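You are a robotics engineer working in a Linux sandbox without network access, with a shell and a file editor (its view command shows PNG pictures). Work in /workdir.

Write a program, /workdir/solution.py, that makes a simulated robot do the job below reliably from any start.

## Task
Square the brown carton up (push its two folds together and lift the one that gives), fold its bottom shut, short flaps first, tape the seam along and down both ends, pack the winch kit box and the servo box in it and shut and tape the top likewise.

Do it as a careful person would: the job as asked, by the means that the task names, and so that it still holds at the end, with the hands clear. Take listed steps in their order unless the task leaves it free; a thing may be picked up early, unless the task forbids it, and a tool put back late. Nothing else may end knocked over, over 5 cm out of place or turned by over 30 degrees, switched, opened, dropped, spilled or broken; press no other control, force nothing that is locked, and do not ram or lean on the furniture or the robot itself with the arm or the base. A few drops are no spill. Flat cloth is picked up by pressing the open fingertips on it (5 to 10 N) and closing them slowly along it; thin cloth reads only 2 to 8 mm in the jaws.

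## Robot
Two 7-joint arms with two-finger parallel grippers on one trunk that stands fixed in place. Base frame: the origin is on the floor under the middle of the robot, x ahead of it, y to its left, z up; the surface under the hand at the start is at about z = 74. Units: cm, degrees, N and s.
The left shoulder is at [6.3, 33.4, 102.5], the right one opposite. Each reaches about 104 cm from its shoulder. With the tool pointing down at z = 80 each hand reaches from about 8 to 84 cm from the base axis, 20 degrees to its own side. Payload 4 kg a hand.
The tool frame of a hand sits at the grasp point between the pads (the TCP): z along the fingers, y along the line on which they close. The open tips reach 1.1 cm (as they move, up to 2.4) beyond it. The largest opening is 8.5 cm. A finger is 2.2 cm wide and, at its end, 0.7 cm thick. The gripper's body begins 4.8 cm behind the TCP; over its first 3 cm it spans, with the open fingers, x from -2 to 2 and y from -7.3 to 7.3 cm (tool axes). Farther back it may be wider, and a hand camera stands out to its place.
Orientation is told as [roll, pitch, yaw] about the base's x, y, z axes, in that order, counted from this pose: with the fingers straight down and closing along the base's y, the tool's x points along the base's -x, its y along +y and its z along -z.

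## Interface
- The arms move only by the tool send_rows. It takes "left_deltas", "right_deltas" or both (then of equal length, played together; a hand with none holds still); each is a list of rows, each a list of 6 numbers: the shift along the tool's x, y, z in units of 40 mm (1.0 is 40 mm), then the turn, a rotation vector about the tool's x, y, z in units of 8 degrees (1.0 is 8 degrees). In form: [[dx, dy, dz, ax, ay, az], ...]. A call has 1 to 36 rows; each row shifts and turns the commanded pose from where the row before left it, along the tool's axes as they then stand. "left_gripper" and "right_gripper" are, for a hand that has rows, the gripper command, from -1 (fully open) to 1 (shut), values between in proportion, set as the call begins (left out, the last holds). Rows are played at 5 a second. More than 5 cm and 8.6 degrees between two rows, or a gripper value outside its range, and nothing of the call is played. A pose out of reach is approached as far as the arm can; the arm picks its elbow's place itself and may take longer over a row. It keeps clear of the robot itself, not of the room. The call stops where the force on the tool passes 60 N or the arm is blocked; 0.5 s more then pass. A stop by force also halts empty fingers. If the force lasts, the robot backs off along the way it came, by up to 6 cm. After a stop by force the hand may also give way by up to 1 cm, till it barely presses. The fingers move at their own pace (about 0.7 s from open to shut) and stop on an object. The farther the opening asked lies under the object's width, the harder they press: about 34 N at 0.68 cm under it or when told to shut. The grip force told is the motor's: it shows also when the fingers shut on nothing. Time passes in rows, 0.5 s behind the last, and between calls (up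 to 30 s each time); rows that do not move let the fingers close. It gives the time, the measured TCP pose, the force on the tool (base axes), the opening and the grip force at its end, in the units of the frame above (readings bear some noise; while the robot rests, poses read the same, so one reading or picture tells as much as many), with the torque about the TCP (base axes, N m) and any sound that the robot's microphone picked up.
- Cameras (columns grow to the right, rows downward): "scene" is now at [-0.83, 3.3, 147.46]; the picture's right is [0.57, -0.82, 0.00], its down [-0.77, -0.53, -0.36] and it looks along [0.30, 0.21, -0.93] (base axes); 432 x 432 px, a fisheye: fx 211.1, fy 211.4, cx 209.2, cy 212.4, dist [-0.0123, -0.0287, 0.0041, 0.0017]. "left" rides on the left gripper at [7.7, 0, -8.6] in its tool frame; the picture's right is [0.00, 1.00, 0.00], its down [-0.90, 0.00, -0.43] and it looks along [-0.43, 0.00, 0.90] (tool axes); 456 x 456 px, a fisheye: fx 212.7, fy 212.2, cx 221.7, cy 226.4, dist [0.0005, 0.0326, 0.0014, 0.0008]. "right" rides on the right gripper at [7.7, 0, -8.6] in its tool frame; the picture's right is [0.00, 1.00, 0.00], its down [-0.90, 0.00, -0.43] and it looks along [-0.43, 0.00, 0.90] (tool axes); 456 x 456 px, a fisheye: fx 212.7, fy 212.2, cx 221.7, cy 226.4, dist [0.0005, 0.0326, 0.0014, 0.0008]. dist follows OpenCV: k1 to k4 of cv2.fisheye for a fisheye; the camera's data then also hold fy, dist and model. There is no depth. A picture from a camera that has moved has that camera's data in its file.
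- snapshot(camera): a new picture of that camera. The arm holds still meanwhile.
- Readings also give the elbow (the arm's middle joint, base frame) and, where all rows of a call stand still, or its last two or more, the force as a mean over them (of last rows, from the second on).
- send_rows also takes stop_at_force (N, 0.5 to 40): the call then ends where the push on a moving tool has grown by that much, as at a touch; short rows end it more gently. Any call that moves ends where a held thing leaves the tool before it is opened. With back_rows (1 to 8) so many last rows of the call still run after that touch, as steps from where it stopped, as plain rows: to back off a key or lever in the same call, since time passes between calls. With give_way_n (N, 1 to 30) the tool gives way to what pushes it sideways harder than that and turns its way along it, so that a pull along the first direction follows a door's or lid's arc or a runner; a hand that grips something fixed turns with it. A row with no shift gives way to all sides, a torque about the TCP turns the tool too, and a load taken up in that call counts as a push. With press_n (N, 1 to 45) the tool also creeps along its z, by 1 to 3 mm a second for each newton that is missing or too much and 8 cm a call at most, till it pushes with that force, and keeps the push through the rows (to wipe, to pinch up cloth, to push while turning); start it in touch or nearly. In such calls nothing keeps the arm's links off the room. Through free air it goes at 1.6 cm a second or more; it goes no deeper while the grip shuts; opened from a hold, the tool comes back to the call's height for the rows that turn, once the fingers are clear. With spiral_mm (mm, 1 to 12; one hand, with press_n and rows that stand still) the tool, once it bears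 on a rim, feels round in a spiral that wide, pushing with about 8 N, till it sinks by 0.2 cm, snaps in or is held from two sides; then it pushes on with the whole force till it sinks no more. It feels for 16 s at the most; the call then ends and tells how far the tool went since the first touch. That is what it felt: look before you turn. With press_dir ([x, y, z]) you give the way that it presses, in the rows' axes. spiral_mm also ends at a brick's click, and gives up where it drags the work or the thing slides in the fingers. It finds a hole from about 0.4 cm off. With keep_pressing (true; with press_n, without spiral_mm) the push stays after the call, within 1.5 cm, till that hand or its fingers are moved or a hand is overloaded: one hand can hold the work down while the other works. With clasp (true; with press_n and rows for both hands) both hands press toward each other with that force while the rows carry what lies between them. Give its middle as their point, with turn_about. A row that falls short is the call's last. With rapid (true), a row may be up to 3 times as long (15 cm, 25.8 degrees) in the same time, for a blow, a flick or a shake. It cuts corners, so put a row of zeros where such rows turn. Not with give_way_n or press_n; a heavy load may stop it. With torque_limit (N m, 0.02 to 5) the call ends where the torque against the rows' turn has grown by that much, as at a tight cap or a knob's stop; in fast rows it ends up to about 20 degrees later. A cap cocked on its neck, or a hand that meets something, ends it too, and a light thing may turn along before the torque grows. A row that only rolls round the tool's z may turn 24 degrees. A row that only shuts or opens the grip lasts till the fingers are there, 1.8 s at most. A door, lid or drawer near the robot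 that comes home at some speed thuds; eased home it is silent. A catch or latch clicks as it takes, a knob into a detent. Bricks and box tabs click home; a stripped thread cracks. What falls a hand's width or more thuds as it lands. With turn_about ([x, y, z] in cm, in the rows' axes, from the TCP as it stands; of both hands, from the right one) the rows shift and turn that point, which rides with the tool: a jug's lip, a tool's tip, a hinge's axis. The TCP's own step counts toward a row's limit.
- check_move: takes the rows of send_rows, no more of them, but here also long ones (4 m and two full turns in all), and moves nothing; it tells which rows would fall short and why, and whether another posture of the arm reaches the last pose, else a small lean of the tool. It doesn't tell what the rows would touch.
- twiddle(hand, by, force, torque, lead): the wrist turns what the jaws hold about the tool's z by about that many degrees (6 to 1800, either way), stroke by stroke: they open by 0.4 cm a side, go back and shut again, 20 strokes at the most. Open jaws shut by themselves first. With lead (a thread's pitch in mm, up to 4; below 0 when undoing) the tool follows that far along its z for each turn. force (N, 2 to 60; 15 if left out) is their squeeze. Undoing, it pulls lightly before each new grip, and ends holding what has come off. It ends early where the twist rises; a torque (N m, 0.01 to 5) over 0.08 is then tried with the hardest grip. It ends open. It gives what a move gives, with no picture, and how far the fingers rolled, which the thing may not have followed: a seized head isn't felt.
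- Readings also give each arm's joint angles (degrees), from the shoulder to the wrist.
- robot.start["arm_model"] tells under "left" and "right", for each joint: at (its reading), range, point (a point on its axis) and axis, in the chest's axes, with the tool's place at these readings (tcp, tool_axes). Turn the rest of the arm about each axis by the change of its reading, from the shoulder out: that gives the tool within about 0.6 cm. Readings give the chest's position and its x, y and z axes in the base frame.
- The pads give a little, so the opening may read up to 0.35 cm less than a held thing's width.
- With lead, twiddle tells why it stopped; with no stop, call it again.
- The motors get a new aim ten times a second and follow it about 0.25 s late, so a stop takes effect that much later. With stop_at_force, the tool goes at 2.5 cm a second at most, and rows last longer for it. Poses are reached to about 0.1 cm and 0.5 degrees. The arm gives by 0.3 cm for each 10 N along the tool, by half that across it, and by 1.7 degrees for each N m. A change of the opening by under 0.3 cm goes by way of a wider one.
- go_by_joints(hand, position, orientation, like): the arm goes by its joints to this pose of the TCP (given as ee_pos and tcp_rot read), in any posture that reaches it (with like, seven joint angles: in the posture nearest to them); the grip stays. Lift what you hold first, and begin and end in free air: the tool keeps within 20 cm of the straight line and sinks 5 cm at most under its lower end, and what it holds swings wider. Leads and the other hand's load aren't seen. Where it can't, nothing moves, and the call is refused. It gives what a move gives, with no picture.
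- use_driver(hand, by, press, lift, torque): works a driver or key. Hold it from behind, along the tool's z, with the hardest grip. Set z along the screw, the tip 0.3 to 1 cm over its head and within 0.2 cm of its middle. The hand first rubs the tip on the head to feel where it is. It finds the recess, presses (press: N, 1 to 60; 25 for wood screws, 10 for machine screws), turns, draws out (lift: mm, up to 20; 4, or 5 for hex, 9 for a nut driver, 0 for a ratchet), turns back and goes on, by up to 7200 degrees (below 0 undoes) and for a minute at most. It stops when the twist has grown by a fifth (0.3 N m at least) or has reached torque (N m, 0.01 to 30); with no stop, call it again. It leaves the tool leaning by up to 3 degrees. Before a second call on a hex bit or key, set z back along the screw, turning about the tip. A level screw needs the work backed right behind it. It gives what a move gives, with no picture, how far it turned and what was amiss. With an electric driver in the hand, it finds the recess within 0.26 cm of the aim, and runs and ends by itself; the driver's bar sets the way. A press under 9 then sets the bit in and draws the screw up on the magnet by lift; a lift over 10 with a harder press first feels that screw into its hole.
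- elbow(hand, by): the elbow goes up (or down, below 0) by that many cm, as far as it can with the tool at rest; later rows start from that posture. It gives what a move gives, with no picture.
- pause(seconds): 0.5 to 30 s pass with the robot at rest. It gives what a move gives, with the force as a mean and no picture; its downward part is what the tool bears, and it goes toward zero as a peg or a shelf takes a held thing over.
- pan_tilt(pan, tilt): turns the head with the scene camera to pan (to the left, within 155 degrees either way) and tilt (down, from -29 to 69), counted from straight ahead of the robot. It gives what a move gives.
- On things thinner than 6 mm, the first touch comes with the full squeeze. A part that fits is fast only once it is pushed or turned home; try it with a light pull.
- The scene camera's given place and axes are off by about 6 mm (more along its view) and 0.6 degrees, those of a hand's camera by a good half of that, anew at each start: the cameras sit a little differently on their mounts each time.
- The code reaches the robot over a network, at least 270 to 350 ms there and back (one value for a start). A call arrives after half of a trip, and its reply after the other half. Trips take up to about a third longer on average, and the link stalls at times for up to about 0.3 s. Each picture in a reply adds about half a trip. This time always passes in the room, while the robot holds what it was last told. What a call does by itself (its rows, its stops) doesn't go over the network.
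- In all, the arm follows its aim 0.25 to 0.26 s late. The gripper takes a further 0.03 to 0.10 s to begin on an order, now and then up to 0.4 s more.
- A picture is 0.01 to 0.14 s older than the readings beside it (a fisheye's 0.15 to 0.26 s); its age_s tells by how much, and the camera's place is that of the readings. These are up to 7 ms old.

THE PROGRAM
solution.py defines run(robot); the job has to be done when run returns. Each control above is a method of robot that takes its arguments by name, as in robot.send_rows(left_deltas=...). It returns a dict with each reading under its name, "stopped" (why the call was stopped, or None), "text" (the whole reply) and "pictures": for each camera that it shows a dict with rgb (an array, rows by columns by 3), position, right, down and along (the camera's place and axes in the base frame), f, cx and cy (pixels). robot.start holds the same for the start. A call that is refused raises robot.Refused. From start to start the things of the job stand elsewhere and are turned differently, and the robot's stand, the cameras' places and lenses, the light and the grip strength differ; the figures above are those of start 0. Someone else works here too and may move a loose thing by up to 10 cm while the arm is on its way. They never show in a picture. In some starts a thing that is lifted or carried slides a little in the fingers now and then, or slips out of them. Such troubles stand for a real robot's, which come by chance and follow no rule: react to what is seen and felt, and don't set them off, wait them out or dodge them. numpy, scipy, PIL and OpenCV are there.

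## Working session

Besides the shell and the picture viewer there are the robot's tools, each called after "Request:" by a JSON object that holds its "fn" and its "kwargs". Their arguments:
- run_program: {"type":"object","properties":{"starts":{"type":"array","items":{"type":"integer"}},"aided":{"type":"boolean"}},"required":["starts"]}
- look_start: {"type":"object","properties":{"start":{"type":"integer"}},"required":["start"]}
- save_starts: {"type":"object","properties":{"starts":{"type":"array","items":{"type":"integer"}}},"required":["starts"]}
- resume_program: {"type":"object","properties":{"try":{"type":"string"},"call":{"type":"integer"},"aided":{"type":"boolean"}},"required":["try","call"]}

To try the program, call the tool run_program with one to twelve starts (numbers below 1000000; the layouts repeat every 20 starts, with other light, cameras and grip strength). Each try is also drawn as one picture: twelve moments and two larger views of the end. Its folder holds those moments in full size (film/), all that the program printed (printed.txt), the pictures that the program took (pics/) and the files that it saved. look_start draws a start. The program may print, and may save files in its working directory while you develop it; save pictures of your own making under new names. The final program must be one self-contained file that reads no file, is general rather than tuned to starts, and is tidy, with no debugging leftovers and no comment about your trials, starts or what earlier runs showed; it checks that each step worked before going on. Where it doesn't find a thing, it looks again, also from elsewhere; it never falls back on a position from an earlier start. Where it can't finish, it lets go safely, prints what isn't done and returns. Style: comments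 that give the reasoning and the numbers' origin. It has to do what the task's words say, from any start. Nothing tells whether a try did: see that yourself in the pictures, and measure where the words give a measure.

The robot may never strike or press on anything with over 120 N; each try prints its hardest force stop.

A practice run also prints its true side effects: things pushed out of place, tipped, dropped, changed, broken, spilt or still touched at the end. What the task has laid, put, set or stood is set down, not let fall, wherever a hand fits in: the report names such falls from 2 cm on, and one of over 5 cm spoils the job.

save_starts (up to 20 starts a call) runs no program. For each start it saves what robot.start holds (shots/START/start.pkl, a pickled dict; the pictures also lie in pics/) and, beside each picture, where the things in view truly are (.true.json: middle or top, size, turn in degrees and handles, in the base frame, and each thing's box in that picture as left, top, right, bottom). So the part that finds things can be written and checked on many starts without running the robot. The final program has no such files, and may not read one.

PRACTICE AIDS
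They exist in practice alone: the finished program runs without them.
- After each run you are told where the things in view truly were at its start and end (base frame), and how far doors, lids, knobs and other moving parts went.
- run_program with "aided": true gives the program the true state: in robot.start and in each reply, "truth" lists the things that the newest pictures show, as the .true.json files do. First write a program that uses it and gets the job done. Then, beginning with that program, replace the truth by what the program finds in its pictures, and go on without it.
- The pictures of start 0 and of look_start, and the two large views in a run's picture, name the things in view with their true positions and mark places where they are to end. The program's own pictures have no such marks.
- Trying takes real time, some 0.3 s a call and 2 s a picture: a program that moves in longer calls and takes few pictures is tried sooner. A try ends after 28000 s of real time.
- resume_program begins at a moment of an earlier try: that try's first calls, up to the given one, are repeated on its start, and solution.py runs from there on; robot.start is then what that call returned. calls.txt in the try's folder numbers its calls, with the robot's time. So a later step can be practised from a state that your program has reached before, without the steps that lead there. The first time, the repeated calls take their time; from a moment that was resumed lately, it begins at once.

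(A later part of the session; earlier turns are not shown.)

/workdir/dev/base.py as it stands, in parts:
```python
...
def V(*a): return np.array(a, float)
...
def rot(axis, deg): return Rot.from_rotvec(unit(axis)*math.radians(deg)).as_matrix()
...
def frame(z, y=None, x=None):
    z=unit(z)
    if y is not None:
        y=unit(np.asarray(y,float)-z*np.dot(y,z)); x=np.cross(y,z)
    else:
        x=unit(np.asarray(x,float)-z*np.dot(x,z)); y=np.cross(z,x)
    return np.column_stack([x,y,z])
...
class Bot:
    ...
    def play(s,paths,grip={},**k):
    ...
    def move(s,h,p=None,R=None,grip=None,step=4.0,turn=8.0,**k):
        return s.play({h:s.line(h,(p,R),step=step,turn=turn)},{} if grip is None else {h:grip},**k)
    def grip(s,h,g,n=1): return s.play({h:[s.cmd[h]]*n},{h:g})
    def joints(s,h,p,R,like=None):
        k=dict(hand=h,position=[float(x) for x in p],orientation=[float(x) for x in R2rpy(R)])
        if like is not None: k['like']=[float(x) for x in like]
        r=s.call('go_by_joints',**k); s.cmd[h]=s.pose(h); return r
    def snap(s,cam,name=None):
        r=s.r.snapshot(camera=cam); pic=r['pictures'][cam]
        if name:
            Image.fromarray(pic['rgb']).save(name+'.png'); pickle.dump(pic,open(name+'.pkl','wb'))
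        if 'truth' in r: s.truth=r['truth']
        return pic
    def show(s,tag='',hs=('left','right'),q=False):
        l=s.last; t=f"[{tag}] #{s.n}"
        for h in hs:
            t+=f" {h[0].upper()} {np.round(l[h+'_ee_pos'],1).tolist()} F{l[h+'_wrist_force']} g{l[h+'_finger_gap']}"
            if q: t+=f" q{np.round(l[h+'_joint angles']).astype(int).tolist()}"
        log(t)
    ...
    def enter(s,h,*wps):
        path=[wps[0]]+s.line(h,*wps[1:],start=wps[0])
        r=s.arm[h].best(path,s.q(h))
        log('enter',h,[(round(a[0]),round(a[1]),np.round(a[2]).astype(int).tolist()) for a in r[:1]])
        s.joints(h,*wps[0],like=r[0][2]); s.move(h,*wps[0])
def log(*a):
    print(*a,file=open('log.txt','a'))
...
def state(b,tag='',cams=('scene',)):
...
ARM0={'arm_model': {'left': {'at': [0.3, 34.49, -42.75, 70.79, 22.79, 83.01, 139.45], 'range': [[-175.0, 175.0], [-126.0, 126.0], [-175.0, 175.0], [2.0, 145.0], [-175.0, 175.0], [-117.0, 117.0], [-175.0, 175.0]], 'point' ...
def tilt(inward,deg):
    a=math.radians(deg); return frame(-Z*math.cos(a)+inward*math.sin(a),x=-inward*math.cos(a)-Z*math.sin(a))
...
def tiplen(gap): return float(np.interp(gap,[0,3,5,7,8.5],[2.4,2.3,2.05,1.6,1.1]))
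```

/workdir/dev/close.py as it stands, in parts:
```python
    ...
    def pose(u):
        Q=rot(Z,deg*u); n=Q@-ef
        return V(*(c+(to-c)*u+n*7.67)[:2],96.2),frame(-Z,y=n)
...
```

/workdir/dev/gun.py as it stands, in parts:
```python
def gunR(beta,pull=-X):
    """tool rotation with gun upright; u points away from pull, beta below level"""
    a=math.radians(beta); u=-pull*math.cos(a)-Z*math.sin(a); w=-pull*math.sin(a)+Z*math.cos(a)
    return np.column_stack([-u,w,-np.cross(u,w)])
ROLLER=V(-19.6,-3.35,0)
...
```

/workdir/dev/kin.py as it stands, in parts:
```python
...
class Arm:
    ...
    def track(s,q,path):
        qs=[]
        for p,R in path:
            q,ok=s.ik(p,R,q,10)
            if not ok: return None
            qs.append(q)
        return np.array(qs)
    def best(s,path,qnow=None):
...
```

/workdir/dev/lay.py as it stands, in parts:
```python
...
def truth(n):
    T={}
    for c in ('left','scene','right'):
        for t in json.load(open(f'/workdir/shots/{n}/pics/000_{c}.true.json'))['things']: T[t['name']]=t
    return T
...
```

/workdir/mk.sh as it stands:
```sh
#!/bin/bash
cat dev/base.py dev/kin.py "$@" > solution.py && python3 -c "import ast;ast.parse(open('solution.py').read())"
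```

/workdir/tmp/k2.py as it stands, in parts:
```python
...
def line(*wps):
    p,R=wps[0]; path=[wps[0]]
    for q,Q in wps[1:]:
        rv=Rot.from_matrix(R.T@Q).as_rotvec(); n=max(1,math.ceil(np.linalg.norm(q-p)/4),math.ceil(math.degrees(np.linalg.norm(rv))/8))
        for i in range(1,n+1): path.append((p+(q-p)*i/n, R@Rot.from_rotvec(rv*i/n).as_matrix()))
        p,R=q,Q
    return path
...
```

```bash
cd /workdir; cat dev/kin.py; cat dev/gun.py; cat dev/close.py
```

```text
def _rod(a,t):
    c,s=math.cos(t),math.sin(t); x,y,z=a; C=1-c
    return np.array([[c+x*x*C,x*y*C-z*s,x*z*C+y*s],[y*x*C+z*s,c+y*y*C,y*z*C-x*s],[z*x*C-y*s,z*y*C+x*s,c+z*z*C]])
def _log(R):
    v=np.array([R[2,1]-R[1,2],R[0,2]-R[2,0],R[1,0]-R[0,1]])/2; s=np.linalg.norm(v); c=(np.trace(R)-1)/2
    if s<1e-6: return v if c>0 else Rot.from_matrix(R).as_rotvec()
    return v/s*math.atan2(s,c)
class Arm:
    def __init__(s,start,h):
        m=start['arm_model'][h]; o=np.array(start['chest position'])
        s.at=np.array(m['at']); s.lim=np.array(m['range']); s.pt=np.array(m['point'])+o
        s.ax=np.array([unit(a) for a in m['axis']]); s.tcp=np.array(m['tcp'])+o
        U,_,W=np.linalg.svd(np.array(m['tool_axes']).T); s.R=U@W; s.side=1 if h=='left' else -1
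        s.mid=s.lim.mean(1); s.half=(s.lim[:,1]-s.lim[:,0])/2
    def fk(s,q):
        R=np.eye(3); t=np.zeros(3); P=np.empty((7,3)); A=np.empty((7,3)); d=np.radians(q-s.at)
        for i in range(7):
            P[i]=R@s.pt[i]+t; A[i]=R@s.ax[i]
            R=R@_rod(s.ax[i],d[i]); t=P[i]-R@s.pt[i]
        return R@s.tcp+t,R@s.R,P,A
    def ik(s,p,R,q,iters=40,centre=0.0):
        q=np.array(q,float)
        for it in range(iters):
            t,Q,P,A=s.fk(q); e=np.r_[(p-t)/30,_log(R@Q.T)]
            n=np.linalg.norm(e)
            if n<3e-4 and (not centre or it>iters-15): break
            J=np.vstack([np.cross(A,t-P).T/30,A.T]); Ji=J.T@np.linalg.inv(J@J.T+1e-3*np.eye(6))
            dq=Ji@(e*min(1,.5/max(n,1e-9)))
            if centre and it<=iters-15:
                u=np.clip((q-s.mid)/s.half,-1.3,1.3); g=-centre*(u**5+.08*u)
                dq+=g-Ji@(J@g)
            q=q+np.degrees(dq)
            if centre: q[::2]=(q[::2]+180)%360-180
        return q,n<3e-3
    def margin(s,q): return float(np.min(s.half-np.abs(q-s.mid)))
    def postures(s,p,R,n=24):
        rng=np.random.default_rng(0); out=[]
        for k in range(n):
            q=np.array([rng.uniform(-90,90),rng.uniform(10,90),rng.uniform(-120,120),90,rng.uniform(-150,150),rng.choice([-70,70]),rng.uniform(-150,150)])
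            q,ok=s.ik(p,R,q,60,.3)
            if ok and s.margin(q)>3: out.append(q)
        return out
    def track(s,q,path):
        qs=[]
        for p,R in path:
            q,ok=s.ik(p,R,q,10)
            if not ok: return None
            qs.append(q)
        return np.array(qs)
    def best(s,path,qnow=None):
        res=[]
        for q in s.postures(*path[0]):
            qs=s.track(q,path)
            if qs is None: continue
            m=min(s.margin(x) for x in qs); el=np.array([s.fk(x)[2][3] for x in qs[::3]])
            sc=min(m,25)+min(el[:,2].min()-105,15)*.5+min((el[:,1]*s.side).min()-25,5)*.7
            if qnow is not None: sc-=np.abs(q-qnow).sum()*.01
            res.append((sc,m,q,el[0]))
        res.sort(key=lambda r:-r[0]); return res
def gunR(beta,pull=-X):
    """tool rotation with gun upright; u points away from pull, beta below level"""
    a=math.radians(beta); u=-pull*math.cos(a)-Z*math.sin(a); w=-pull*math.sin(a)+Z*math.cos(a)
    return np.column_stack([-u,w,-np.cross(u,w)])
ROLLER=V(-19.6,-3.35,0)
def gunpose(c,beta,pull=-X):
    R=gunR(beta,pull); return c-R@ROLLER,R
S={'left':1,'right':-1}
DELTA=20
def swivel(b,c,el,to,deg):
    h='right'; ef=np.cross(el,Z)
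    def pose(u):
        Q=rot(Z,deg*u); n=Q@-ef
        return V(*(c+(to-c)*u+n*7.67)[:2],96.2),frame(-Z,y=n)
    path=[pose(u) for u in np.linspace(0,1,30)]
    p,R=path[0]
    b.grip(h,G(4)); b.enter(h,(p+Z*10,R),*path[::3])
    b.move(h,p,R,step=2); b.grip(h,1)
    b.play({h:path})
    b.grip(h,G(3)); b.move(h,b.cmd[h][0]+Z*10); return state(b,'sw')
def longs(b,c,e):
    el=np.cross(Z,e)
    P=lambda h,f,cl=0:flap_pose(c+S[h]*el*7.67,-S[h]*el,f,5.0,30,clear=cl)
    b.play({h:[b.cmd[h]] for h in S},{h:1 for h in S})
    for h in ('right','left'):
        p,R=P(h,0,2); b.enter(h,(p+Z*8,R),(p,R),P(h,90))
    b.play({h:b.line(h,P(h,0,2),P(h,0,.3),step=2) for h in S})
    b.play({h:[P(h,f) for f in np.arange(0,99,4)] for h in S}); b.show('long'); state(b)
    b.play({h:[P(h,f) for f in np.arange(96,30,-8)]+b.line(h,(P(h,30)[0]+Z*10+el*S[h]*10,None),start=P(h,32)) for h in S})
def gp(c,e,s,z,be,side=0):
    R=gunR(be,-e); return c+e*s+Z*z+np.cross(Z,e)*side-R@ROLLER,R@rot(Y,DELTA)
def take_gun(b,g,yaw,c,e):
    u=rot(Z,yaw)@X; w=np.cross(Z,u)
    p=g-u*5.5-w*1.7; R=frame(-Z,y=w)@rot(Y,DELTA)
    up=[(p+Z*12,R),gp(c,e,-4,-3,75,-22),gp(c,e,8,8,88,-10),gp(c,e,14,6,90)]
    b.grip('right',G(6)); b.enter('right',(p+Z*12,R),(p,R),*up,gp(c,e,12.5,-5,90),gp(c,e,4,1.2,85),gp(c,e,-12,1.2,47),gp(c,e,-12.5,-7,47))
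    b.move('right',p,R,step=2); b.grip('right',1); b.held['right']=True; b.show('gun',q=True)
    return up
def hold(b,c,e):
    R=frame(-Z,x=-e); p=c-e*7
    b.grip('left',G(6.5)); b.enter('left',(p+Z*12,R),(p,R),(c+np.cross(Z,e)*6,tilt(-np.cross(Z,e),35)))
    b.move('left',p+Z*7); b.move('left',p+Z*1.6,step=.4)
    b.play({'left':[b.cmd['left']]*4},press_n=16,keep_pressing=True); b.show('hold')
```

```bash
cd /workdir; cat dev/sq.py; cat dev/turn.py; cat dev/flap.py; cat dev/e16.py; cat dev/e17.py; cat dev/e19.py
```

```text
def square(b,c,el,over=150,dbg=True):
    RL=tilt(-el,7); RR=tilt(el,-2)
    pl=c+el*11.0-corner(RL)+Z*.32; pr=c-el*27-corner(RR)+Z*.2
    b.play({h:[b.cmd[h]] for h in b.cmd},{'left':1,'right':1})
    b.enter('right',(pr+Z*20,RR),(pr,RR),(pr+el*10+Z*15,tilt(el,-38)),(pr+el*20+Z*8,tilt(el,-45))); b.enter('left',(pl+Z*20,RL),(pl,RL),(pl-el*8,tilt(-el,42)))
    b.play({'left':b.line('left',(pl+Z*3+el*.5,RL),(pl+el*.5,RL),(pl,RL),step=2),'right':b.line('right',(pr+Z*3,RR),(pr,RR),step=2)}); b.show('at')
    b.move('right',pr+el*3,stop_at_force=4,step=.3)
    d=[float(x) for x in RR.T@el]
    b.move('right',b.cmd['right'][0]+Z*2.5,RR,step=.2,press_n=28,press_dir=d); b.show(f'up')
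    b.move('right',b.cmd['right'][0]+Z*3,RR,step=.3,press_n=8,press_dir=d); b.show(f'up')
    if dbg: state(b,f'u')
    A0=c+el*11.0; side=V(-1.1,0,1.7)
    p,R=b.pose('right'); C=p+R@side; log('C',(C-A0)@el,C[2]-74)
    def poses(a):
        A=A0-el*np.interp(a,[20,110],[0,9]); r=math.radians(a)
        D=math.hypot(22+15*math.cos(r),15*math.sin(r))+.3; g=math.atan2(15*math.sin(r),22+15*math.cos(r))+math.radians(2)
        C=A+D*(-math.cos(g)*el+math.sin(g)*Z)+Z*.4
        RR=tilt(el,-math.degrees(g)*np.interp(a,[20,40],[.2,1]))
        tl=np.interp(a,[70,110],[7,40]); RL=tilt(-el,tl); h=.1+2.2*math.sin(math.radians(tl))
        return (A+Z*h+el*np.interp(a,[45,90,115],[0,.35,1.0])-corner(RL),RL),(C-RR@side,RR)
    for a0,a1 in ((23,45),(45,70),(70,90),(90,110)):
        ps=[poses(a) for a in np.arange(a0,a1+.1,2)]
        b.play({'left':[p[0] for p in ps],'right':[p[1] for p in ps]}); b.show(str(a1))
        if dbg: state(b,f'a{a1}')
    p,R=b.cmd['right']
    b.move('right',p-Z*3,step=.2,stop_at_force=3); b.show('down')
    if dbg: state(b,'d1')
    p,R=b.cmd['right']; pl,RL=b.cmd['left']
    def arc(a): r=math.radians(a); return 15*(-math.cos(r)*el+math.sin(r)*Z)
    path=lambda a0,a1:[(p+arc(a)-arc(110)-Z*.2,R) for a in np.arange(a0,a1+.1,2)]
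    b.play({'right':path(112,120),'left':b.line('left',(pl+el*4+Z*1.5,RL),step=1)}); b.show('120')
    if dbg: state(b,'d2')
    b.move('left',pl+el*14+Z*14)
    b.play({'right':path(122,over)}); b.show('over')
    if dbg: state(b,'d3')
    b.play({'right':path(100,over)[::-1]}); b.move('right',b.cmd['right'][0]-el*8+Z*3); b.show('off')
    state(b,'d4')
def turn(b,c,el,hw,a0,a1,to,gap=5,force=8,top=92):
    """c: clasp point on the axis; el: axis to the left; hands roll from a0 to a1 (0: cameras up)"""
    def pose(h,mid,ang,out=0):
        s=1 if h=='left' else -1; t=np.interp(abs(ang),[0,20,80,100,160,180],[20,20,0,0,-30,-30])
        R=rot(el,ang)@frame(-s*el,x=Z)@rot(Y,-t); t=math.radians(t)
        return mid+s*el*(hw+out)+rot(el,ang)@Z*math.sin(t)*tiplen(gap)+s*el*(tiplen(gap)*math.cos(t)+1.1*abs(math.sin(t))),R
    n=int(abs(a1-a0)/5)
    way_=[(c+Z*(top-c[2])*u,a0) for u in np.linspace(0,1,7)[1:]]
    way_+=[(V(*(c+(to-c)*u)[:2],top),a0+(a1-a0)*u) for u in np.linspace(0,1,n+1)[1:]]
    way_+=[(V(*to[:2],z),a1) for z in np.linspace(top,to[2]+1,7)[1:]]
    b.play({h:[b.cmd[h]] for h in b.cmd},{h:G(gap) for h in b.cmd})
    for h in ('right','left'):
        p,R=pose(h,c,a0,3); b.enter(h,(p+Z*18,R),(p,R),*[pose(h,m,a) for m,a in way_[5::3]])
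    b.play({h:b.line(h,pose(h,c,a0,3),pose(h,c,a0,1.2),step=2.5) for h in b.cmd})
    b.play({h:b.line(h,pose(h,c,a0,-1.5),step=.3) for h in b.cmd},stop_at_force=2.5); b.show('touch'); state(b,'q0')
    def go(ws,m0,a0):
        for i in range(0,len(ws),36):
            for h in b.cmd: b.cmd[h]=pose(h,m0,a0)
            r=b.play({h:[pose(h,m,a) for m,a in ws[i:i+36]] for h in b.cmd},clasp=True,press_n=force); m0,a0=ws[i:i+36][-1]
            log([l for l in r['text'].split('\n') if not l.startswith(('left_','right_','time','chest','head','truth'))][:3])
    go([(c,a0)]*4,c,a0); b.show('clasp'); state(b)
    go(way_,c,a0); b.show('turned',q=True); state(b,'q1')
    go([(to+Z*z,a1) for z in (.7,.4,.1,-.1)],to+Z,a1); b.show('down'); state(b,'q2')
    b.play({h:b.line(h,(b.cmd[h][0]+el*(3 if h=='left' else -3),None),step=.7) for h in b.cmd}); b.show('off'); T=state(b,'q3')
    b.play({h:b.line(h,(b.cmd[h][0]+el*(3 if h=='left' else -3)+Z*22,None)) for h in b.cmd})
    return T
def flap_pose(H,inward,f,r,lean=20,clear=0):
    a=math.radians(f); u=Z*math.cos(a)+inward*math.sin(a); n=-inward*math.cos(a)+Z*math.sin(a)
    R=tilt(inward,lean)
    return H+u*r+n*(.18+clear+1.1*abs(R[:,0]@n))-R[:,2]*2.4,R
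def run(robot):
    b=Bot(robot)
    ef=rot(Z,-5)@X; el=np.cross(Z,ef)
    c=V(44.85,-12.7,91.35); S={'left':1,'right':-1}
    P=lambda h,f,cl=0:flap_pose(c+S[h]*el*11.15,-S[h]*el,f,5.5,np.interp(f,[100,150,165],[20,8,3]),clear=cl)
    def go(f0,f1,**k): b.play({h:[P(h,f) for f in np.linspace(f0,f1,16)] for h in S},**k)
    go(0,60)
    for f in (145,152,160,168):
        go(60,f); b.show(); state(b); go(f,60); state(b)
def run(robot):
    b=Bot(robot); b.held['right']=True
    b.play({'left':[b.cmd['left']]*5},press_n=16,keep_pressing=True); b.show('press')
    y=-12.8; xe=58.3; zt=91.9
    g=lambda x,z,be:gunpose(V(x,y,z),be)
    p,R=g(xe+4,100,90)
    b.move('right',*gunpose(V(43,-42,86),75),turn=6); b.move('right',*gunpose(V(52,-28,98),85)); b.move('right',p,R,step=3); b.show('up',q=True); state(b,'t0')
    b.move('right',*g(xe+3,87,90),step=2); b.move('right',*g(xe+.5,87,90),step=.3,stop_at_force=3); b.show('wall'); state(b,'t1',('scene','right'))
    b.move('right',*g(xe+.9,87,90),step=.3); b.show('wall')
    b.move('right',*g(xe+.9,zt,90),step=.5); b.show('corner'); state(b,'t2')
    b.play({'right':[g(xe+.9*math.cos(a),zt+.9*math.sin(a),90) for a in np.radians(np.arange(10,91,10))]}); b.show('top'); state(b,'t3')
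    b.move('right',*g(xe-7,zt+.9,90),step=.5); b.show('top'); T=state(b,'t4',('scene','right','left')); log(list(T))
    b.move('right',*g(xe-2,zt+8,90),step=1); b.show('lift'); T=state(b,'t5',('scene','right','left')); log(list(T))
def run(robot):
    b=Bot(robot)
    ef=rot(Z,-5)@X; el=np.cross(Z,ef)
    c=V(44.85,-12.7,0); to=V(46,-20,0); psi=17
    b.play({h:b.line(h,(b.cmd[h][0]+Z*10+Y*S[h]*10,None)) for h in S})
    T=swivel(b,c,el,to,95+psi)
    c=(V(*T['brown carton front bottom flap']['centre'])+V(*T['brown carton back bottom flap']['centre']))/2; c[2]=91.72; log('c',c)
    e=rot(Z,psi)@X; el=np.cross(Z,e)
    longs(b,c,e); c[2]=91.9
    up=take_gun(b,V(48,-48.9,76.9),14,c,e)
    hold(b,c,e); T=state(b,'hold')
    g=lambda s,z,be:gp(c,e,s,z,be)
    b.play({'right':b.line('right',*up,step=3,turn=6)}); b.show('up',q=True)
    b.move('right',*g(14.5,-5.5,90),step=2); b.move('right',*g(11,-5.5,90),step=.3,stop_at_force=3); b.show('wall')
    s0=(b.pose('right')[0]-g(0,0,90)[0])@e; log('s0',s0); k=.9; s0-=1.2
    path=b.line('right',g(s0+k,-5.5,90),g(s0+k,0,90),step=.5)+[g(s0+k*math.cos(a),k*math.sin(a),90) for a in np.radians(np.arange(15,91,15))]
    b.play({'right':path}); b.move('right',*g(3,k,90),step=.7); b.show('top'); state(b,'t1')
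    b.grip('left',G(8)); b.move('left',b.cmd['left'][0]+Z*5,step=1.5)
    R=tilt(-el,35); p=c+el*5.8-R@V(1.1,0,tiplen(7))
    b.play({'left':b.line('left',(b.cmd['left'][0]+el*12+Z*3,None),(p+Z*5+el*5,R),(p+Z*1,R),step=3)},{'left':G(7)})
    b.play({'left':[b.cmd['left']]*7},press_n=10,press_dir=[float(x) for x in R.T@-Z],keep_pressing=True); b.show('hold2'); state(b,'t2')
    s1=s0-22.7
    b.move('right',*g(s1+3,k,47),step=.7,turn=2.5); b.show('near',q=True); state(b,'t3')
    path=b.line('right',g(s1,k,47),step=.5)+[g(s1-k*math.sin(a),k*math.cos(a),47) for a in np.radians(np.arange(15,91,15))]
    b.play({'right':path}); b.show('corner'); state(b,'t4')
    b.move('right',*g(s1-k,-7,47),step=.5); b.show('down',q=True); state(b,'t5')
    for be in (52,58,65,75):
        a=math.radians(be); off=max(k,-1.2*math.cos(a)+2.45*math.sin(a)-.3)
        b.move('right',*g(s1-off,-7,be),step=.5,turn=2); b.show(f'b{be}'); state(b,f'b{be}')
    b.move('right',*g(s1-6,-2,75),step=1); b.show('away'); state(b,'t6')
```

```bash
cd /workdir; cat dev/lay.py; cat tmp/k3.py; cat dev/vis.py; tail -5 runs/027_start12/calls.txt | cut -c1-200; ls runs
```

```text
import json,numpy as np,math
from PIL import Image,ImageDraw
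def truth(n):
    T={}
    for c in ('left','scene','right'):
        for t in json.load(open(f'/workdir/shots/{n}/pics/000_{c}.true.json'))['things']: T[t['name']]=t
    return T
if __name__=='__main__':
    S=2.2; W,H=320,230; im=Image.new('RGB',(W*5,H*4),'white'); d=ImageDraw.Draw(im)
    for n in range(20):
        T=truth(n); ox,oy=n%5*W,n//5*H
        P=lambda p:(ox+W/2-20-p[1]*S,oy+H-5-p[0]*S)
        def rect(c,yaw,a0,a1,b0,b1,col):
            u=np.array([math.cos(math.radians(yaw)),math.sin(math.radians(yaw))]); v=np.array([-u[1],u[0]]); c=np.array(c[:2])
            d.polygon([P(c+u*a+v*b) for a,b in((a0,b0),(a1,b0),(a1,b1),(a0,b1))],outline=col)
        d.rectangle([ox,oy,ox+W,oy+H],outline='grey'); d.text((ox+3,oy+3),str(n),fill='black')
        for y in(33,-33,0): x,y_=P((6 if y else 0,y)); d.ellipse([x-4,y_-4,x+4,y_+4],fill='black')
        for k,t in T.items():
            if k=='brown carton': rect(t['centre'],t['yaw'],-11,26,-12.65,12.65,'brown')
            elif 'size' in t and 'centre' in t: rect(t['centre'],t['yaw'],-t['size'][0]/2,t['size'][0]/2,-t['size'][1]/2,t['size'][1]/2,{'r':'red','w':'green','s':'blue','c':'black'}.get(k[0],'grey'))
            elif 'corners' in t: d.polygon([P(c) for c in t['corners']],outline='teal')
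    im.save('/workdir/tmp/lay.png')
exec(open('dev/base.py').read()+open('dev/kin.py').read()+open('dev/gun.py').read())
import sys
A=Arm(ARM0,'right')
de=float(sys.argv[1])
def g(c,e,s,z,be):
    R=gunR(be,-e); p=c+e*s+Z*z-R@ROLLER; return p,R@rot(Y,de)
for cx in (38,46,56):
  for cy in (-12,-23):
    s=f'{de} {cx} {cy}: '
    for psi in (-15,0,15,30,45):
      for zt in (91.9,84.5):
        e=rot(Z,psi)@X; c=V(cx,cy,zt)
        path=[g(c,e,*w) for w in ((14,4,90),(12.5,-5,90),(11.3,1.2,90),(4,1.2,85),(-4,1.2,65),(-12,1.2,47),(-12.5,-7,47),(-13,-7,65))]
        r=A.best(path); s+=f' {max(x[1] for x in r):3.0f}' if r else '   -'
      s+=' |'
    print(s,flush=True)
import numpy as np, cv2, pickle, json, math
from PIL import Image
def project(pic,P):
    d=np.asarray(P,float)-pic['position']
    x=d@pic['right']; y=d@pic['down']; z=d@pic['along']
    r=np.hypot(x,y)+1e-12; th=np.arctan2(r,z); k=pic['dist']; t2=th*th
    td=th*(1+t2*(k[0]+t2*(k[1]+t2*(k[2]+t2*k[3]))))
    return np.stack([pic['cx']+pic['f']*td*x/r, pic['cy']+pic['fy']*td*y/r],-1)
def ray(pic,uv):
    uv=np.asarray(uv,float)
    a=(uv[...,0]-pic['cx'])/pic['f']; b=(uv[...,1]-pic['cy'])/pic['fy']
    td=np.hypot(a,b)+1e-12; th=td.copy(); k=pic['dist']
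    for _ in range(12):
        t2=th*th; th=td/(1+t2*(k[0]+t2*(k[1]+t2*(k[2]+t2*k[3]))))
    s=np.sin(th)/td
    return (a*s)[...,None]*pic['right']+(b*s)[...,None]*pic['down']+np.cos(th)[...,None]*pic['along']
def ortho(pic,o,u,v,ur,vr,res):
    U,Vv=np.meshgrid(np.arange(ur[0],ur[1],res),np.arange(vr[0],vr[1],res))
    P=np.asarray(o,float)+U[...,None]*np.asarray(u,float)+Vv[...,None]*np.asarray(v,float)
    m=project(pic,P).astype(np.float32)
    return cv2.remap(pic['rgb'],m[...,0],m[...,1],cv2.INTER_CUBIC)
def grid(im,ur,vr,res,step=1):
    im=im.copy()
    for u in np.arange(math.ceil(ur[0]/step)*step,ur[1],step):
        c=int(round((u-ur[0])/res)); im[::4,c%im.shape[1]]=(0,255,255); cv2.putText(im,f'{u:g}',(c+2,12),0,.4,(0,0,255),1)
    for v in np.arange(math.ceil(vr[0]/step)*step,vr[1],step):
        c=int(round((v-vr[0])/res)); im[c%im.shape[0],::4]=(0,255,255); cv2.putText(im,f'{v:g}',(2,c-2),0,.4,(0,0,255),1)
    return im
def load(f):
    if f.endswith('.pkl'): return pickle.load(open(f,'rb'))
    p=json.load(open(f[:-4]+'.json')); p={k:(np.array(v) if isinstance(v,list) else v) for k,v in p.items()}
    p['rgb']=np.array(Image.open(f).convert('RGB')); return p
def gam(im,g=.6): return (255*(im/255.)**g).astype(np.uint8)
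122 329.0 s send_rows
123 329.3 s snapshot
124 332.6 s send_rows
125 333.6 s send_rows
126 335.5 s send_rows
002_start4
003_start11
004_start11
005_start11
006_start11
007_start11
008_start12
009_start11
010_start11
011_start11
012_start11
013_start12
014_start12
015_start12
016_start12
017_start12
018_start12
019_start12
020_start12
021_start12
022_start12
023_start12
024_start12
025_start12
026_start12
027_start12
```

View /workdir/tmp/lay.png

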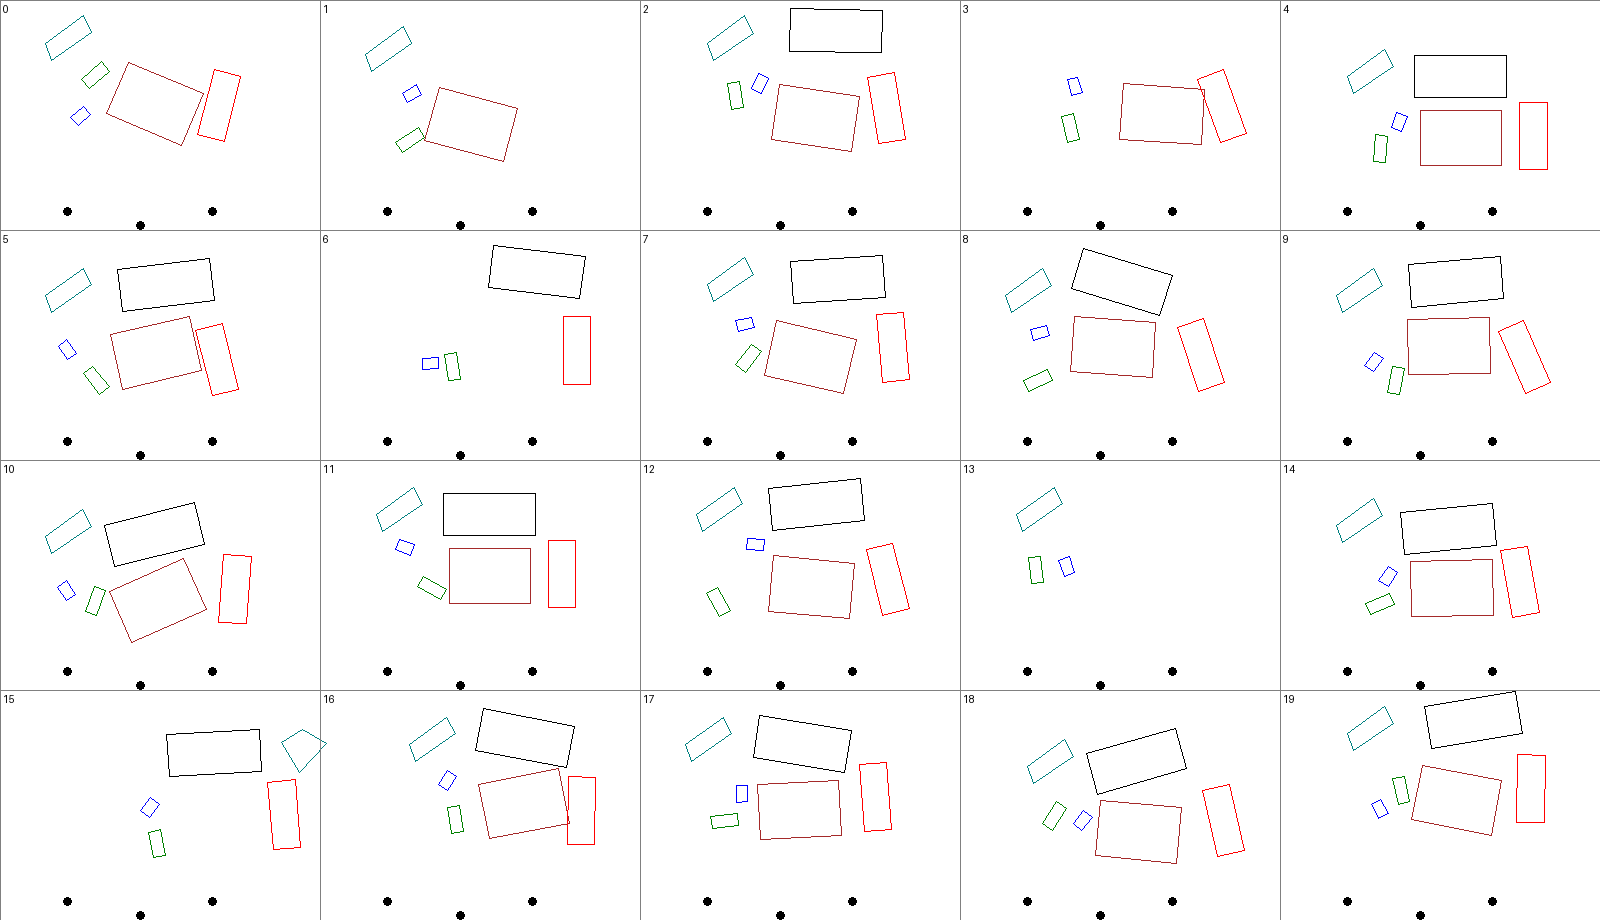

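```bash
cd /workdir; cat > tmp/k4.py <<'E'
exec(open('dev/base.py').read()+open('dev/kin.py').read()+open('dev/gun.py').read())
import sys
sys.path.insert(0,'dev')
from lay import truth
for n in range(20):
    T=truth(n); g=[t for k,t in T.items() if 'gun' in k]; c=T.get('brown carton'); l=[t for k,t in T.items() if k[0]=='c']
    print(n, g and (g[0]['centre'],g[0]['yaw']), c and (c['centre'],c['yaw']), l and (l[0]['centre'],l[0]['yaw']))
A=Arm(ARM0,'right')
def g(c,e,s,z,be,G):
    R=gunR(be,-e); p=c+e*s+Z*z-R@ROLLER; return p,R@G
for de in (0,20):
 for fl in (0,180):
  G=rot(Y,de)@rot(Z,fl)
  e=rot(Z,17)@X; c=V(46,-20,91.9)
  path=[g(c,e,*w,G) for w in ((14,4,90),(12.5,-5,90),(11.3,1.2,90),(4,1.2,85),(-4,1.2,65),(-12,1.2,47),(-12.5,-7,47),(-13,-7,65))]
  print(de,fl)
  for r in A.best(path)[:4]:
    qs=A.track(r[2],path); print('  ',round(r[1]),qs[0].round(),qs[2].round(),qs[6].round(),r[3])
  u=rot(Z,14)@X; w=np.cross(Z,u); p=V(48,-48.9,76.9)-u*5.5-w*1.7; R=frame(-Z,y=w)@G
  for r in A.best([(p,R),(p+Z*12,R)])[:4]: print('   pick',round(r[1]),r[2].round(),r[3])
E
python3 tmp/k4.py
```

```text
0 ([54.3, -36.1, 76.9], -14.0) ([58.1, 0.0, 74.2], -113.0) []
1 [] ([47.6, 2.1, 74.2], -105.0) []
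2 ([53.1, -48.4, 76.9], 10.0) ([49.7, -8.7, 74.2], -98.0) ([88.2, -25.4, 87.3], -91.0)
3 ([54.0, -55.6, 76.9], 20.0) ([50.9, -20.9, 74.2], -94.0) []
4 ([40.5, -51.5, 76.9], 0.0) ([39.5, -11.0, 74.2], -90.0) ([67.5, -18.5, 87.3], -90.0)
5 ([43.3, -35.1, 76.9], 14.0) ([44.7, 0.0, 74.2], -77.0) ([77.2, -11.8, 87.3], -83.0)
6 ([47.4, -53.1, 76.9], 0.0) None ([83.2, -34.8, 87.3], -97.0)
7 ([48.9, -51.4, 76.9], 5.0) ([46.2, -6.5, 74.2], -103.0) ([79.8, -26.2, 87.3], -86.0)
8 ([45.5, -45.9, 76.9], 18.0) ([49.6, 1.4, 74.2], -94.0) ([78.7, -9.9, 87.3], -107.0)
9 ([44.6, -47.5, 76.9], 24.0) ([49.3, -5.7, 74.2], -89.0) ([78.7, -16.4, 87.3], -85.0)
10 ([43.5, -43.2, 76.9], -4.0) ([35.5, -1.2, 74.2], -66.0) ([68.3, -6.6, 87.3], -76.0)
11 ([50.5, -46.4, 76.9], 0.0) ([49.5, -6.0, 74.2], -90.0) ([77.5, -13.5, 87.3], -90.0)
12 ([48.0, -48.9, 76.9], 14.0) ([45.1, -6.7, 74.2], -95.0) ([82.1, -16.5, 87.3], -84.0)
13 [] None []
14 ([46.9, -45.5, 76.9], 10.0) ([43.9, -7.1, 74.2], -89.0) ([70.9, -12.9, 87.3], -84.0)
15 ([45.6, -65.6, 76.9], 5.0) None ([73.7, -33.7, 87.3], -87.0)
16 ([47.3, -55.2, 76.9], -1.0) ([49.2, -21.7, 74.2], -79.0) ([80.3, -29.5, 87.3], -101.0)
17 ([53.7, -43.4, 76.9], 4.0) ([47.3, -1.3, 74.2], -87.0) ([77.7, -10.1, 87.3], -99.0)
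18 ([42.9, -56.1, 76.9], 13.0) ([38.5, -9.9, 74.2], -95.0) ([69.9, -16.6, 87.3], -74.0)
19 ([57.4, -50.5, 76.9], -1.0) ([53.6, -9.3, 74.2], -101.0) ([88.7, -24.4, 87.3], -81.0)
0 0
   22 [-27.  73. -72.  44. -24.  93.  90.] [-33.  74. -72.  55. -24.  89.  95.] [-86.  83. -79. 123.  -4.  71. 147.] [ 41.19 -52.4  115.03]
   22 [-28.  74. -73.  44. -23.  93.  90.] [-33.  74. -73.  55. -23.  88.  94.] [-86.  85. -80. 123.  -3.  71. 145.] [ 41.23 -52.53 114.71]
   22 [-28.  74. -73.  44. -23.  93.  90.] [-33.  75. -73.  55. -22.  88.  94.] [-86.  85. -80. 123.  -3.  71. 144.] [ 41.24 -52.55 114.65]
   22 [-28.  74. -74.  44. -22.  93.  89.] [-33.  75. -74.  55. -22.  88.  94.] [-86.  86. -81. 123.  -2.  71. 144.] [ 41.25 -52.6  114.54]
   pick 34 [ -65.   60.  -64.  111. -113.  -58.  -18.] [ 20.24 -66.31 123.93]
   pick 34 [ -63.   56.  -59.  111. -117.  -53.  -15.] [ 20.9  -64.31 126.34]
   pick 32 [  2.  45.  44. 113. -48.  41. -94.] [ 36.23 -32.62 131.75]
   pick 32 [  -6.   42.   31.  113.  -37.   35. -105.] [ 34.03 -36.4  133.69]
0 180
   21 [-26.  69. -57.  44. -37.  96. -84.] [-30.  68. -57.  55. -37.  93. -78.] [-82.  69. -63. 123. -15.  75. -12.] [ 40.89 -50.65 118.05]
   21 [-26.  70. -59.  44. -36.  96. -85.] [-31.  69. -59.  55. -35.  92. -79.] [-82.  71. -65. 123. -14.  74. -15.] [ 40.92 -50.92 117.68]
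   21 [-26.  69. -57.  44. -38.  96. -84.] [-30.  68. -57.  55. -37.  93. -78.] [-81.  69. -63. 123. -15.  75. -12.] [ 40.89 -50.62 118.1 ]
   21 [-26.  70. -60.  44. -35.  96. -85.] [-31.  69. -60.  55. -34.  92. -80.] [-83.  71. -66. 123. -13.  74. -16.] [ 40.93 -51.04 117.51]
   pick 32 [ -8.  41.  28. 113. -33.  34.  72.] [ 33.48 -37.38 134.05]
   pick 34 [-53.  46. -39. 111.  46.  39.  -0.] [ 23.59 -57.41 131.91]
   pick 33 [-32.  39.  -6. 112.   8.  29.  33.] [ 28.23 -47.36 135.2 ]
   pick 34 [-54.  47. -40. 111.  47.  40.  -2.] [ 23.41 -57.84 131.66]
20 0
   28 [-29.  84. -77.  52. -33.  88.  97.] [-33.  85. -76.  60. -32.  86. 102.] [-75.  96. -76. 116.  -5.  81. 147.] [ 41.96 -54.26 107.71]
   28 [-29.  84. -78.  52. -32.  88.  97.] [-33.  86. -77.  60. -31.  85. 101.] [-75.  97. -77. 116.  -4.  81. 146.] [ 41.96 -54.34 107.37]
   16 [ -24.   73.  -46.   52.  119. -100.  -72.] [-27.  73. -45.  60. 121. -99. -66.] [-61.  71. -45. 116. 159. -91.   5.] [ 42.32 -49.95 115.33]
   16 [ -24.   73.  -46.   52.  119. -100.  -72.] [-27.  73. -45.  60. 121. -99. -66.] [-61.  71. -45. 116. 159. -91.   5.] [ 42.32 -49.95 115.33]
   pick 30 [ -48.   61.  -52.   94. -127.  -75.  -10.] [ 29.77 -60.78 123.33]
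   pick 31 [ -47.   60.  -50.   94. -128.  -74.   -8.] [ 29.95 -60.1  124.  ]
   pick 31 [ -48.   60.  -51.   94. -128.  -74.   -9.] [ 29.9  -60.3  123.82]
   pick 30 [ -48.   61.  -53.   94. -127.  -75.  -10.] [ 29.75 -60.88 123.23]
20 180
   25 [-28.  80. -67.  52. -43.  92. -78.] [-32.  81. -66.  60. -42.  90. -73.] [-72.  87. -66. 116. -11.  83. -19.] [ 41.99 -53.29 110.54]
   25 [-28.  79. -66.  52. -44.  92. -78.] [-32.  80. -65.  60. -43.  90. -73.] [-71.  86. -65. 116. -12.  83. -18.] [ 42.   -53.15 110.83]
   25 [-28.  79. -65.  52. -44.  92. -78.] [-32.  80. -65.  60. -43.  90. -73.] [-71.  86. -65. 116. -12.  83. -18.] [ 42.   -53.15 110.84]
   25 [-28.  80. -67.  52. -42.  91. -79.] [-32.  81. -66.  60. -41.  89. -74.] [-72.  87. -67. 116. -11.  83. -20.] [ 41.99 -53.36 110.38]
   pick 47 [-4. 49. 24. 96. -8. 54. 42.] [ 37.83 -35.94 129.85]
   pick 41 [-34.  50. -24.  95.  32.  61.   7.] [ 32.52 -51.43 129.46]
   pick 46 [-15.  47.   7.  95.   8.  54.  29.] [ 35.81 -41.56 130.92]
   pick 40 [-37.  52. -29.  94.  36.  63.   4.] [ 31.97 -53.19 128.73]
```

```bash
cd /workdir; cat runs/027_start12/log.txt | cut -c1-220; head -3 runs/027_start12/calls.txt; sed -n 92,126p runs/027_start12/calls.txt | tr '\n' ';'
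```

```text
enter right [(34, 36, [21, 10, -16, 93, 3, 77, -132])]
<sw> backB=-0 backT=1 backW=93 frontB=-0 frontT=1 leftB=92 leftT=-0 leftW=87 rightB=90 rightT=-0 rightW=87 | [47.8, -27.5, 86.6] yaw 17.0 tilt 90
c [ 45.85 -20.05  91.72]
enter right [(34, 26, [-36, 31, -35, 74, -11, 91, -69])]
enter left [(35, 46, [-6, 50, -97, 90, -122, -67, -17])]
[long] #16 L [44.7, -16.2, 94.6] F[-0.6, 3.7, 7.3] g0.03 R [47.2, -23.8, 94.6] F[-0.5, -4.3, 7.0] g0.02
<> backB=88 backT=0 backW=93 frontB=88 leftB=91 leftT=-0 leftW=87 rightB=90 rightT=-0 rightW=87 | [48.0, -27.6, 86.6] yaw 18.0 tilt 90
enter right [(-24, -24, [-55, 61, -76, 89, 55, 98, 167])]
[gun] #22 L [40.7, -3.6, 108.5] F[-1.0, 0.7, 0.0] g0.03 q[-16, 47, -102, 95, -127, -66, -15] R [43.1, -52.1, 77.0] F[-0.9, 0.4, 3.1] g2.21 q[-54, 70, -68, 94, 64, 86, 164]
enter left [(-1, 8, [50, 60, -66, 22, -123, -109, -88])]
[hold] #28 L [39.2, -22.2, 93.5] F[-1.4, 2.1, 11.6] g6.71 R [43.0, -52.1, 77.0] F[-0.3, -0.4, -0.3] g2.21
<hold> backB=90 backT=0 backW=93 frontB=90 leftB=91 leftT=-0 leftW=87 rightB=90 rightT=-0 rightW=87 | [47.9, -27.6, 86.6] yaw 18.0 tilt 90
TEXT 29 ['right hand out of reach, approached as far as the arm can: row 10 (row 10: joint 6, 7 at its end (1 is at the shoulder); short by 1.0 cm and 5.0 degrees)']
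LAG right 45.2 [-44.3, 63.1, -58.0, 58.9, 29.8, 117.6, 174.9] 
[up] #29 L [39.2, -22.3, 93.4] F[-0.6, 0.2, 15.8] g6.8 q[41, 64, -67, 44, -124, -94, -98] R [44.0, -49.0, 94.2] F[0.4, -0.2, -3.6] g2.21 q[-44, 63, -58, 59, 30, 118, 175]
TEXT 30 ['right hand out of reach, approached as far as the arm can: row 1 (row 1: joint 6, 7 at its end (1 is at the shoulder); short by 1.4 cm and 3.0 degrees)']
LAG right 40.3 [-43.6, 62.9, -56.5, 58.3, 28.3, 117.6, 175.1] 
TEXT 31 ['right hand out of reach, approached as far as the arm can: row 5 (row 5: joint 6, 7 at its end (1 is at the shoulder); short by 0.4 cm and 1.0 degrees)']
LAG right 9.6 [-41.7, 62.2, -51.9, 57.5, 23.7, 117.5, 175.3] 
1 1.4 s pan_tilt
2 3.5 s send_rows
3 18.0 s go_by_joints
92 244.9 s snapshot;93 246.8 s send_rows;94 248.2 s send_rows;95 253.3 s go_by_joints;96 254.3 s send_rows;97 256.4 s send_rows;98 258.0 s send_rows;99 264.9 s send_rows;100 266.1 s send_rows;101 267.5 s send_rows;102 267.9 s snapshot;103 269.6 s send_rows;104 274.9 s go_by_joints;105 275.9 s send_rows;106 279.8 s go_by_joints;107 280.8 s send_rows;108 282.6 s send_rows;109 288.5 s send_rows;110 288.8 s snapshot;111 292.4 s send_rows;112 294.0 s send_rows;113 309.0 s go_by_joints;114 310.0 s send_rows;115 312.1 s send_rows;116 313.9 s send_rows;117 315.6 s send_rows;118 321.5 s go_by_joints;119 322.5 s send_rows;120 323.7 s send_rows;121 327.4 s send_rows;122 329.0 s send_rows;123 329.3 s snapshot;124 332.6 s send_rows;125 333.6 s send_rows;126 335.5 s send_rows;
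```

```bash
cd /workdir; cat > dev/e20.py <<'E'
GR=rot(Y,20)@rot(Z,180)
def gp(c,e,s,z,be,side=0):
    R=gunR(be,-e); return c+e*s+Z*z+np.cross(Z,e)*side-R@ROLLER,R@GR
def run(robot):
    b=Bot(robot)
    c=V(45.85,-20.05,91.9); e=rot(Z,17.5)@X; el=np.cross(Z,e)
    g=lambda s,z,be:gp(c,e,s,z,be)
    u=rot(Z,14)@X; w=np.cross(Z,u)
    p=V(48,-48.9,76.9)-u*5.5-w*1.7; R=frame(-Z,y=w)@GR
    b.grip('right',G(6)); b.joints('right',p+Z*12,R,like=[-34,50,-24,95,32,61,7]); b.show('over',q=True)
    b.move('right',p,R,step=2); b.show('at'); b.grip('right',1); b.held['right']=True; b.show('gun',q=True); b.snap('right','grasp')
    b.move('right',p+Z*16,R,step=2); b.show('lift',q=True)
    # left hold, finger line 45 deg to the seam, leaning
    d=rot(Z,135)@e; RL=tilt(-d,20); pl=c-e*6.5-RL@V(1.1,0,tiplen(8))
    b.grip('left',G(8)); b.enter('left',(pl+Z*12,RL),(pl,RL),(c+el*6,tilt(-el,35)))
    b.move('left',pl+Z*6); b.move('left',pl,step=.4)
    b.play({'left':[b.cmd['left']]*4},press_n=14,press_dir=[float(x) for x in RL.T@-Z],keep_pressing=True); b.show('hold',q=True); state(b,'hold')
    b.joints('right',*g(14.5,8,90),like=[-28,80,-67,52,-43,92,-78]); b.show('up',q=True); state(b,'up',('scene','right'))
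    b.move('right',*g(14.5,-5.5,90),step=2); b.move('right',*g(11,-5.5,90),step=.3,stop_at_force=3); b.show('wall',q=True)
    s0=(b.pose('right')[0]-g(0,0,90)[0])@e; log('s0',s0); k=.9; s0-=1.2
    path=b.line('right',g(s0+k,-5.5,90),g(s0+k,0,90),step=.5)+[g(s0+k*math.cos(a),k*math.sin(a),90) for a in np.radians(np.arange(15,91,15))]
    b.play({'right':path}); b.move('right',*g(3,k,90),step=.7); b.show('top'); state(b,'t1')
    b.grip('left',G(8.5)); b.move('left',b.cmd['left'][0]+Z*5,step=1.5)
    R=tilt(-el,35); p=c+el*5.8-R@V(1.1,0,tiplen(7))
    b.play({'left':b.line('left',(b.cmd['left'][0]+el*12+Z*3,None),(p+Z*5+el*5,R),(p+Z*1,R),step=3)},{'left':G(7)})
    b.play({'left':[b.cmd['left']]*7},press_n=10,press_dir=[float(x) for x in R.T@-Z],keep_pressing=True); b.show('hold2'); state(b,'t2')
    s1=s0-22.7
    b.move('right',*g(s1+3,k,47),step=.7,turn=2.5); b.show('near',q=True); state(b,'t3')
    path=b.line('right',g(s1,k,47),step=.5)+[g(s1-k*math.sin(a),k*math.cos(a),47) for a in np.radians(np.arange(15,91,15))]
    b.play({'right':path}); b.show('corner'); state(b,'t4')
    b.move('right',*g(s1-k,-7,47),step=.5); b.show('down',q=True); state(b,'t5')
    for be in (52,58,65,75):
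        a=math.radians(be); off=max(k,-1.2*math.cos(a)+2.45*math.sin(a)-.3)
        b.move('right',*g(s1-off,-7,be),step=.5,turn=2); b.show(f'b{be}'); state(b,f'b{be}')
    b.move('right',*g(s1-6,-2,75),step=1); b.show('away'); state(b,'t6')
E
./mk.sh dev/gun.py dev/e20.py
```

```text
(no output)
```

Request:
{"fn": "resume_program", "kwargs": {"try": "runs/027_start12", "call": 111, "aided": true}}

```text
start 12: the program crashed; ended at 321 s after 14 calls; force stops 0; side effects: carton back bottom is still touched; carton front bottom is still touched; tape gun is still touched; picture: runs/028_start12/film.png
truly, at the start (base frame, cm): brown carton middle [45.1, -6.7, 74.2], turned -95.0 degrees; winch kit box middle [37.9, 28.0, 76.2], turned 30.0 degrees; brown carton inside top [40.6, -6.3, 81.8], turned -95.0 degrees; servo box middle [63.9, 11.1, 75.8], turned 85.0 degrees; brown carton back top flap middle [52.7, -22.4, 75.1], turned to 0.0 degrees (shut 90.0, open 0.0); brown carton back wall middle [43.8, -21.6, 75.1], turned to 178.0 degrees (shut 90.0, open 0.0); brown carton front top flap middle [53.9, -7.4, 74.2], turned to 0.0 degrees (shut 90.0, open 0.0); brown carton left top flap middle [53.8, -3.9, 74.8], turned to 0.0 degrees (shut 90.0, open 0.0); brown carton back bottom flap middle [35.0, -20.9, 75.1], turned to 0.0 degrees (shut 90.0, open 0.0); brown carton left wall middle [45.4, -3.2, 74.8], turned to 2.0 degrees (shut 90.0, open 0.0); brown carton front bottom flap middle [36.2, -6.0, 74.2], turned to 0.0 degrees (shut 90.0, open 0.0); brown carton left bottom flap middle [36.9, -2.5, 74.8], turned to 0.0 degrees (shut 90.0, open 0.0); carton leaflet middle [82.1, -16.5, 87.3], turned -84.0 degrees; red tape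 gun middle [48.0, -48.9, 76.9], turned 14.0 degrees; teal club t-shirt middle [80.1, 28.1, 77.8]
truly, at the end (base frame, cm): brown carton middle [48.0, -27.6, 86.6], turned 18.0 degrees; winch kit box middle [37.9, 28.0, 76.2], turned 30.0 degrees; servo box middle [63.9, 11.1, 75.8], turned 85.0 degrees; brown carton left bottom flap middle [38.9, -22.6, 91.2], turned to 91.4 degrees (shut 90.0, open 0.0); brown carton front bottom flap middle [46.9, -24.0, 91.8], turned to 89.1 degrees (shut 90.0, open 0.0); brown carton back bottom flap middle [45.0, -16.5, 91.7], turned to 90.3 degrees (shut 90.0, open 0.0); brown carton left wall middle [35.3, -23.7, 86.6], turned to 87.9 degrees (shut 90.0, open 0.0); red tape gun middle [48.3, -48.8, 92.1], turned 14.0 degrees; brown carton back wall middle [43.8, -12.8, 86.6], turned to 92.1 degrees (shut 90.0, open 0.0); brown carton right bottom flap middle [52.9, -17.8, 91.3], turned to 90.4 degrees (shut 90.0, open 0.0); brown carton left top flap middle [35.3, -23.7, 78.1], turned to -0.0 degrees (shut 90.0, open 0.0); brown carton right wall middle [56.5, -16.8, 86.6], turned to 87.9 degrees (shut 90.0, open 0.0); brown carton back top flap middle [43.8, -12.9, 77.8], turned to 1.6 degrees (shut 90.0, open 0.0); brown carton right top flap middle [56.6, -16.8, 78.2], turned to -0.0 degrees (shut 90.0, open 0.0); folded club t-shirt middle [49.0, -81.3, 77.1], turned -89.0 degrees; folded club t-shirt middle [49.8, -80.8, 75.0], turned -91.0 degrees
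truly, parts that move: brown carton back top flap turns from 90 (shut) to 0 (open) degrees: 0 at the start, 0 to 1.6 on the way, 1.6 at the end; brown carton back wall turns from 90 (shut) to 0 (open) degrees: 178 at the start, 92.1 to 178 on the way, 92.1 at the end; brown carton front top flap turns from 90 (shut) to 0 (open) degrees: 0 at the start, 0 to 1.1 on the way, 0.8 at the end; brown carton left top flap turns from 90 (shut) to 0 (open) degrees: 0 at the start, 0 to 0 on the way, -0 at the end; brown carton back bottom flap turns from 90 (shut) to 0 (open) degrees: 0 at the start, 0 to 90.3 on the way, 90.3 at the end; brown carton left wall turns from 90 (shut) to 0 (open) degrees: 2 at the start, 2 to 87.9 on the way, 87.9 at the end; brown carton front bottom flap turns from 90 (shut) to 0 (open) degrees: 0 at the start, -0.2 to 89.1 on the way, 89.1 at the end; brown carton left bottom flap turns from 90 (shut) to 0 (open) degrees: 0 at the start, 0 to 95.4 on the way, 91.4 at the end
Traceback (most recent call last):
  File "solution.py", line 208, in run
    b.joints('right',*g(14.5,8,90),like=[-28,80,-67,52,-43,92,-78]); b.show('up',q=True); state(b,'up',('scene','right'))
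    ~~~~~~~~^^^^^^^^^^^^^^^^^^^^^^^^^^^^^^^^^^^^^^^^^^^^^^^^^^^^^^^
  File "solution.py", line 74, in joints
    r=s.call('go_by_joints',**k); s.cmd[h]=s.pose(h); return r
  File "solution.py", line 30, in call
    r=getattr(s.r,name)(**k)
Refused: it found no way there; nothing moved
```

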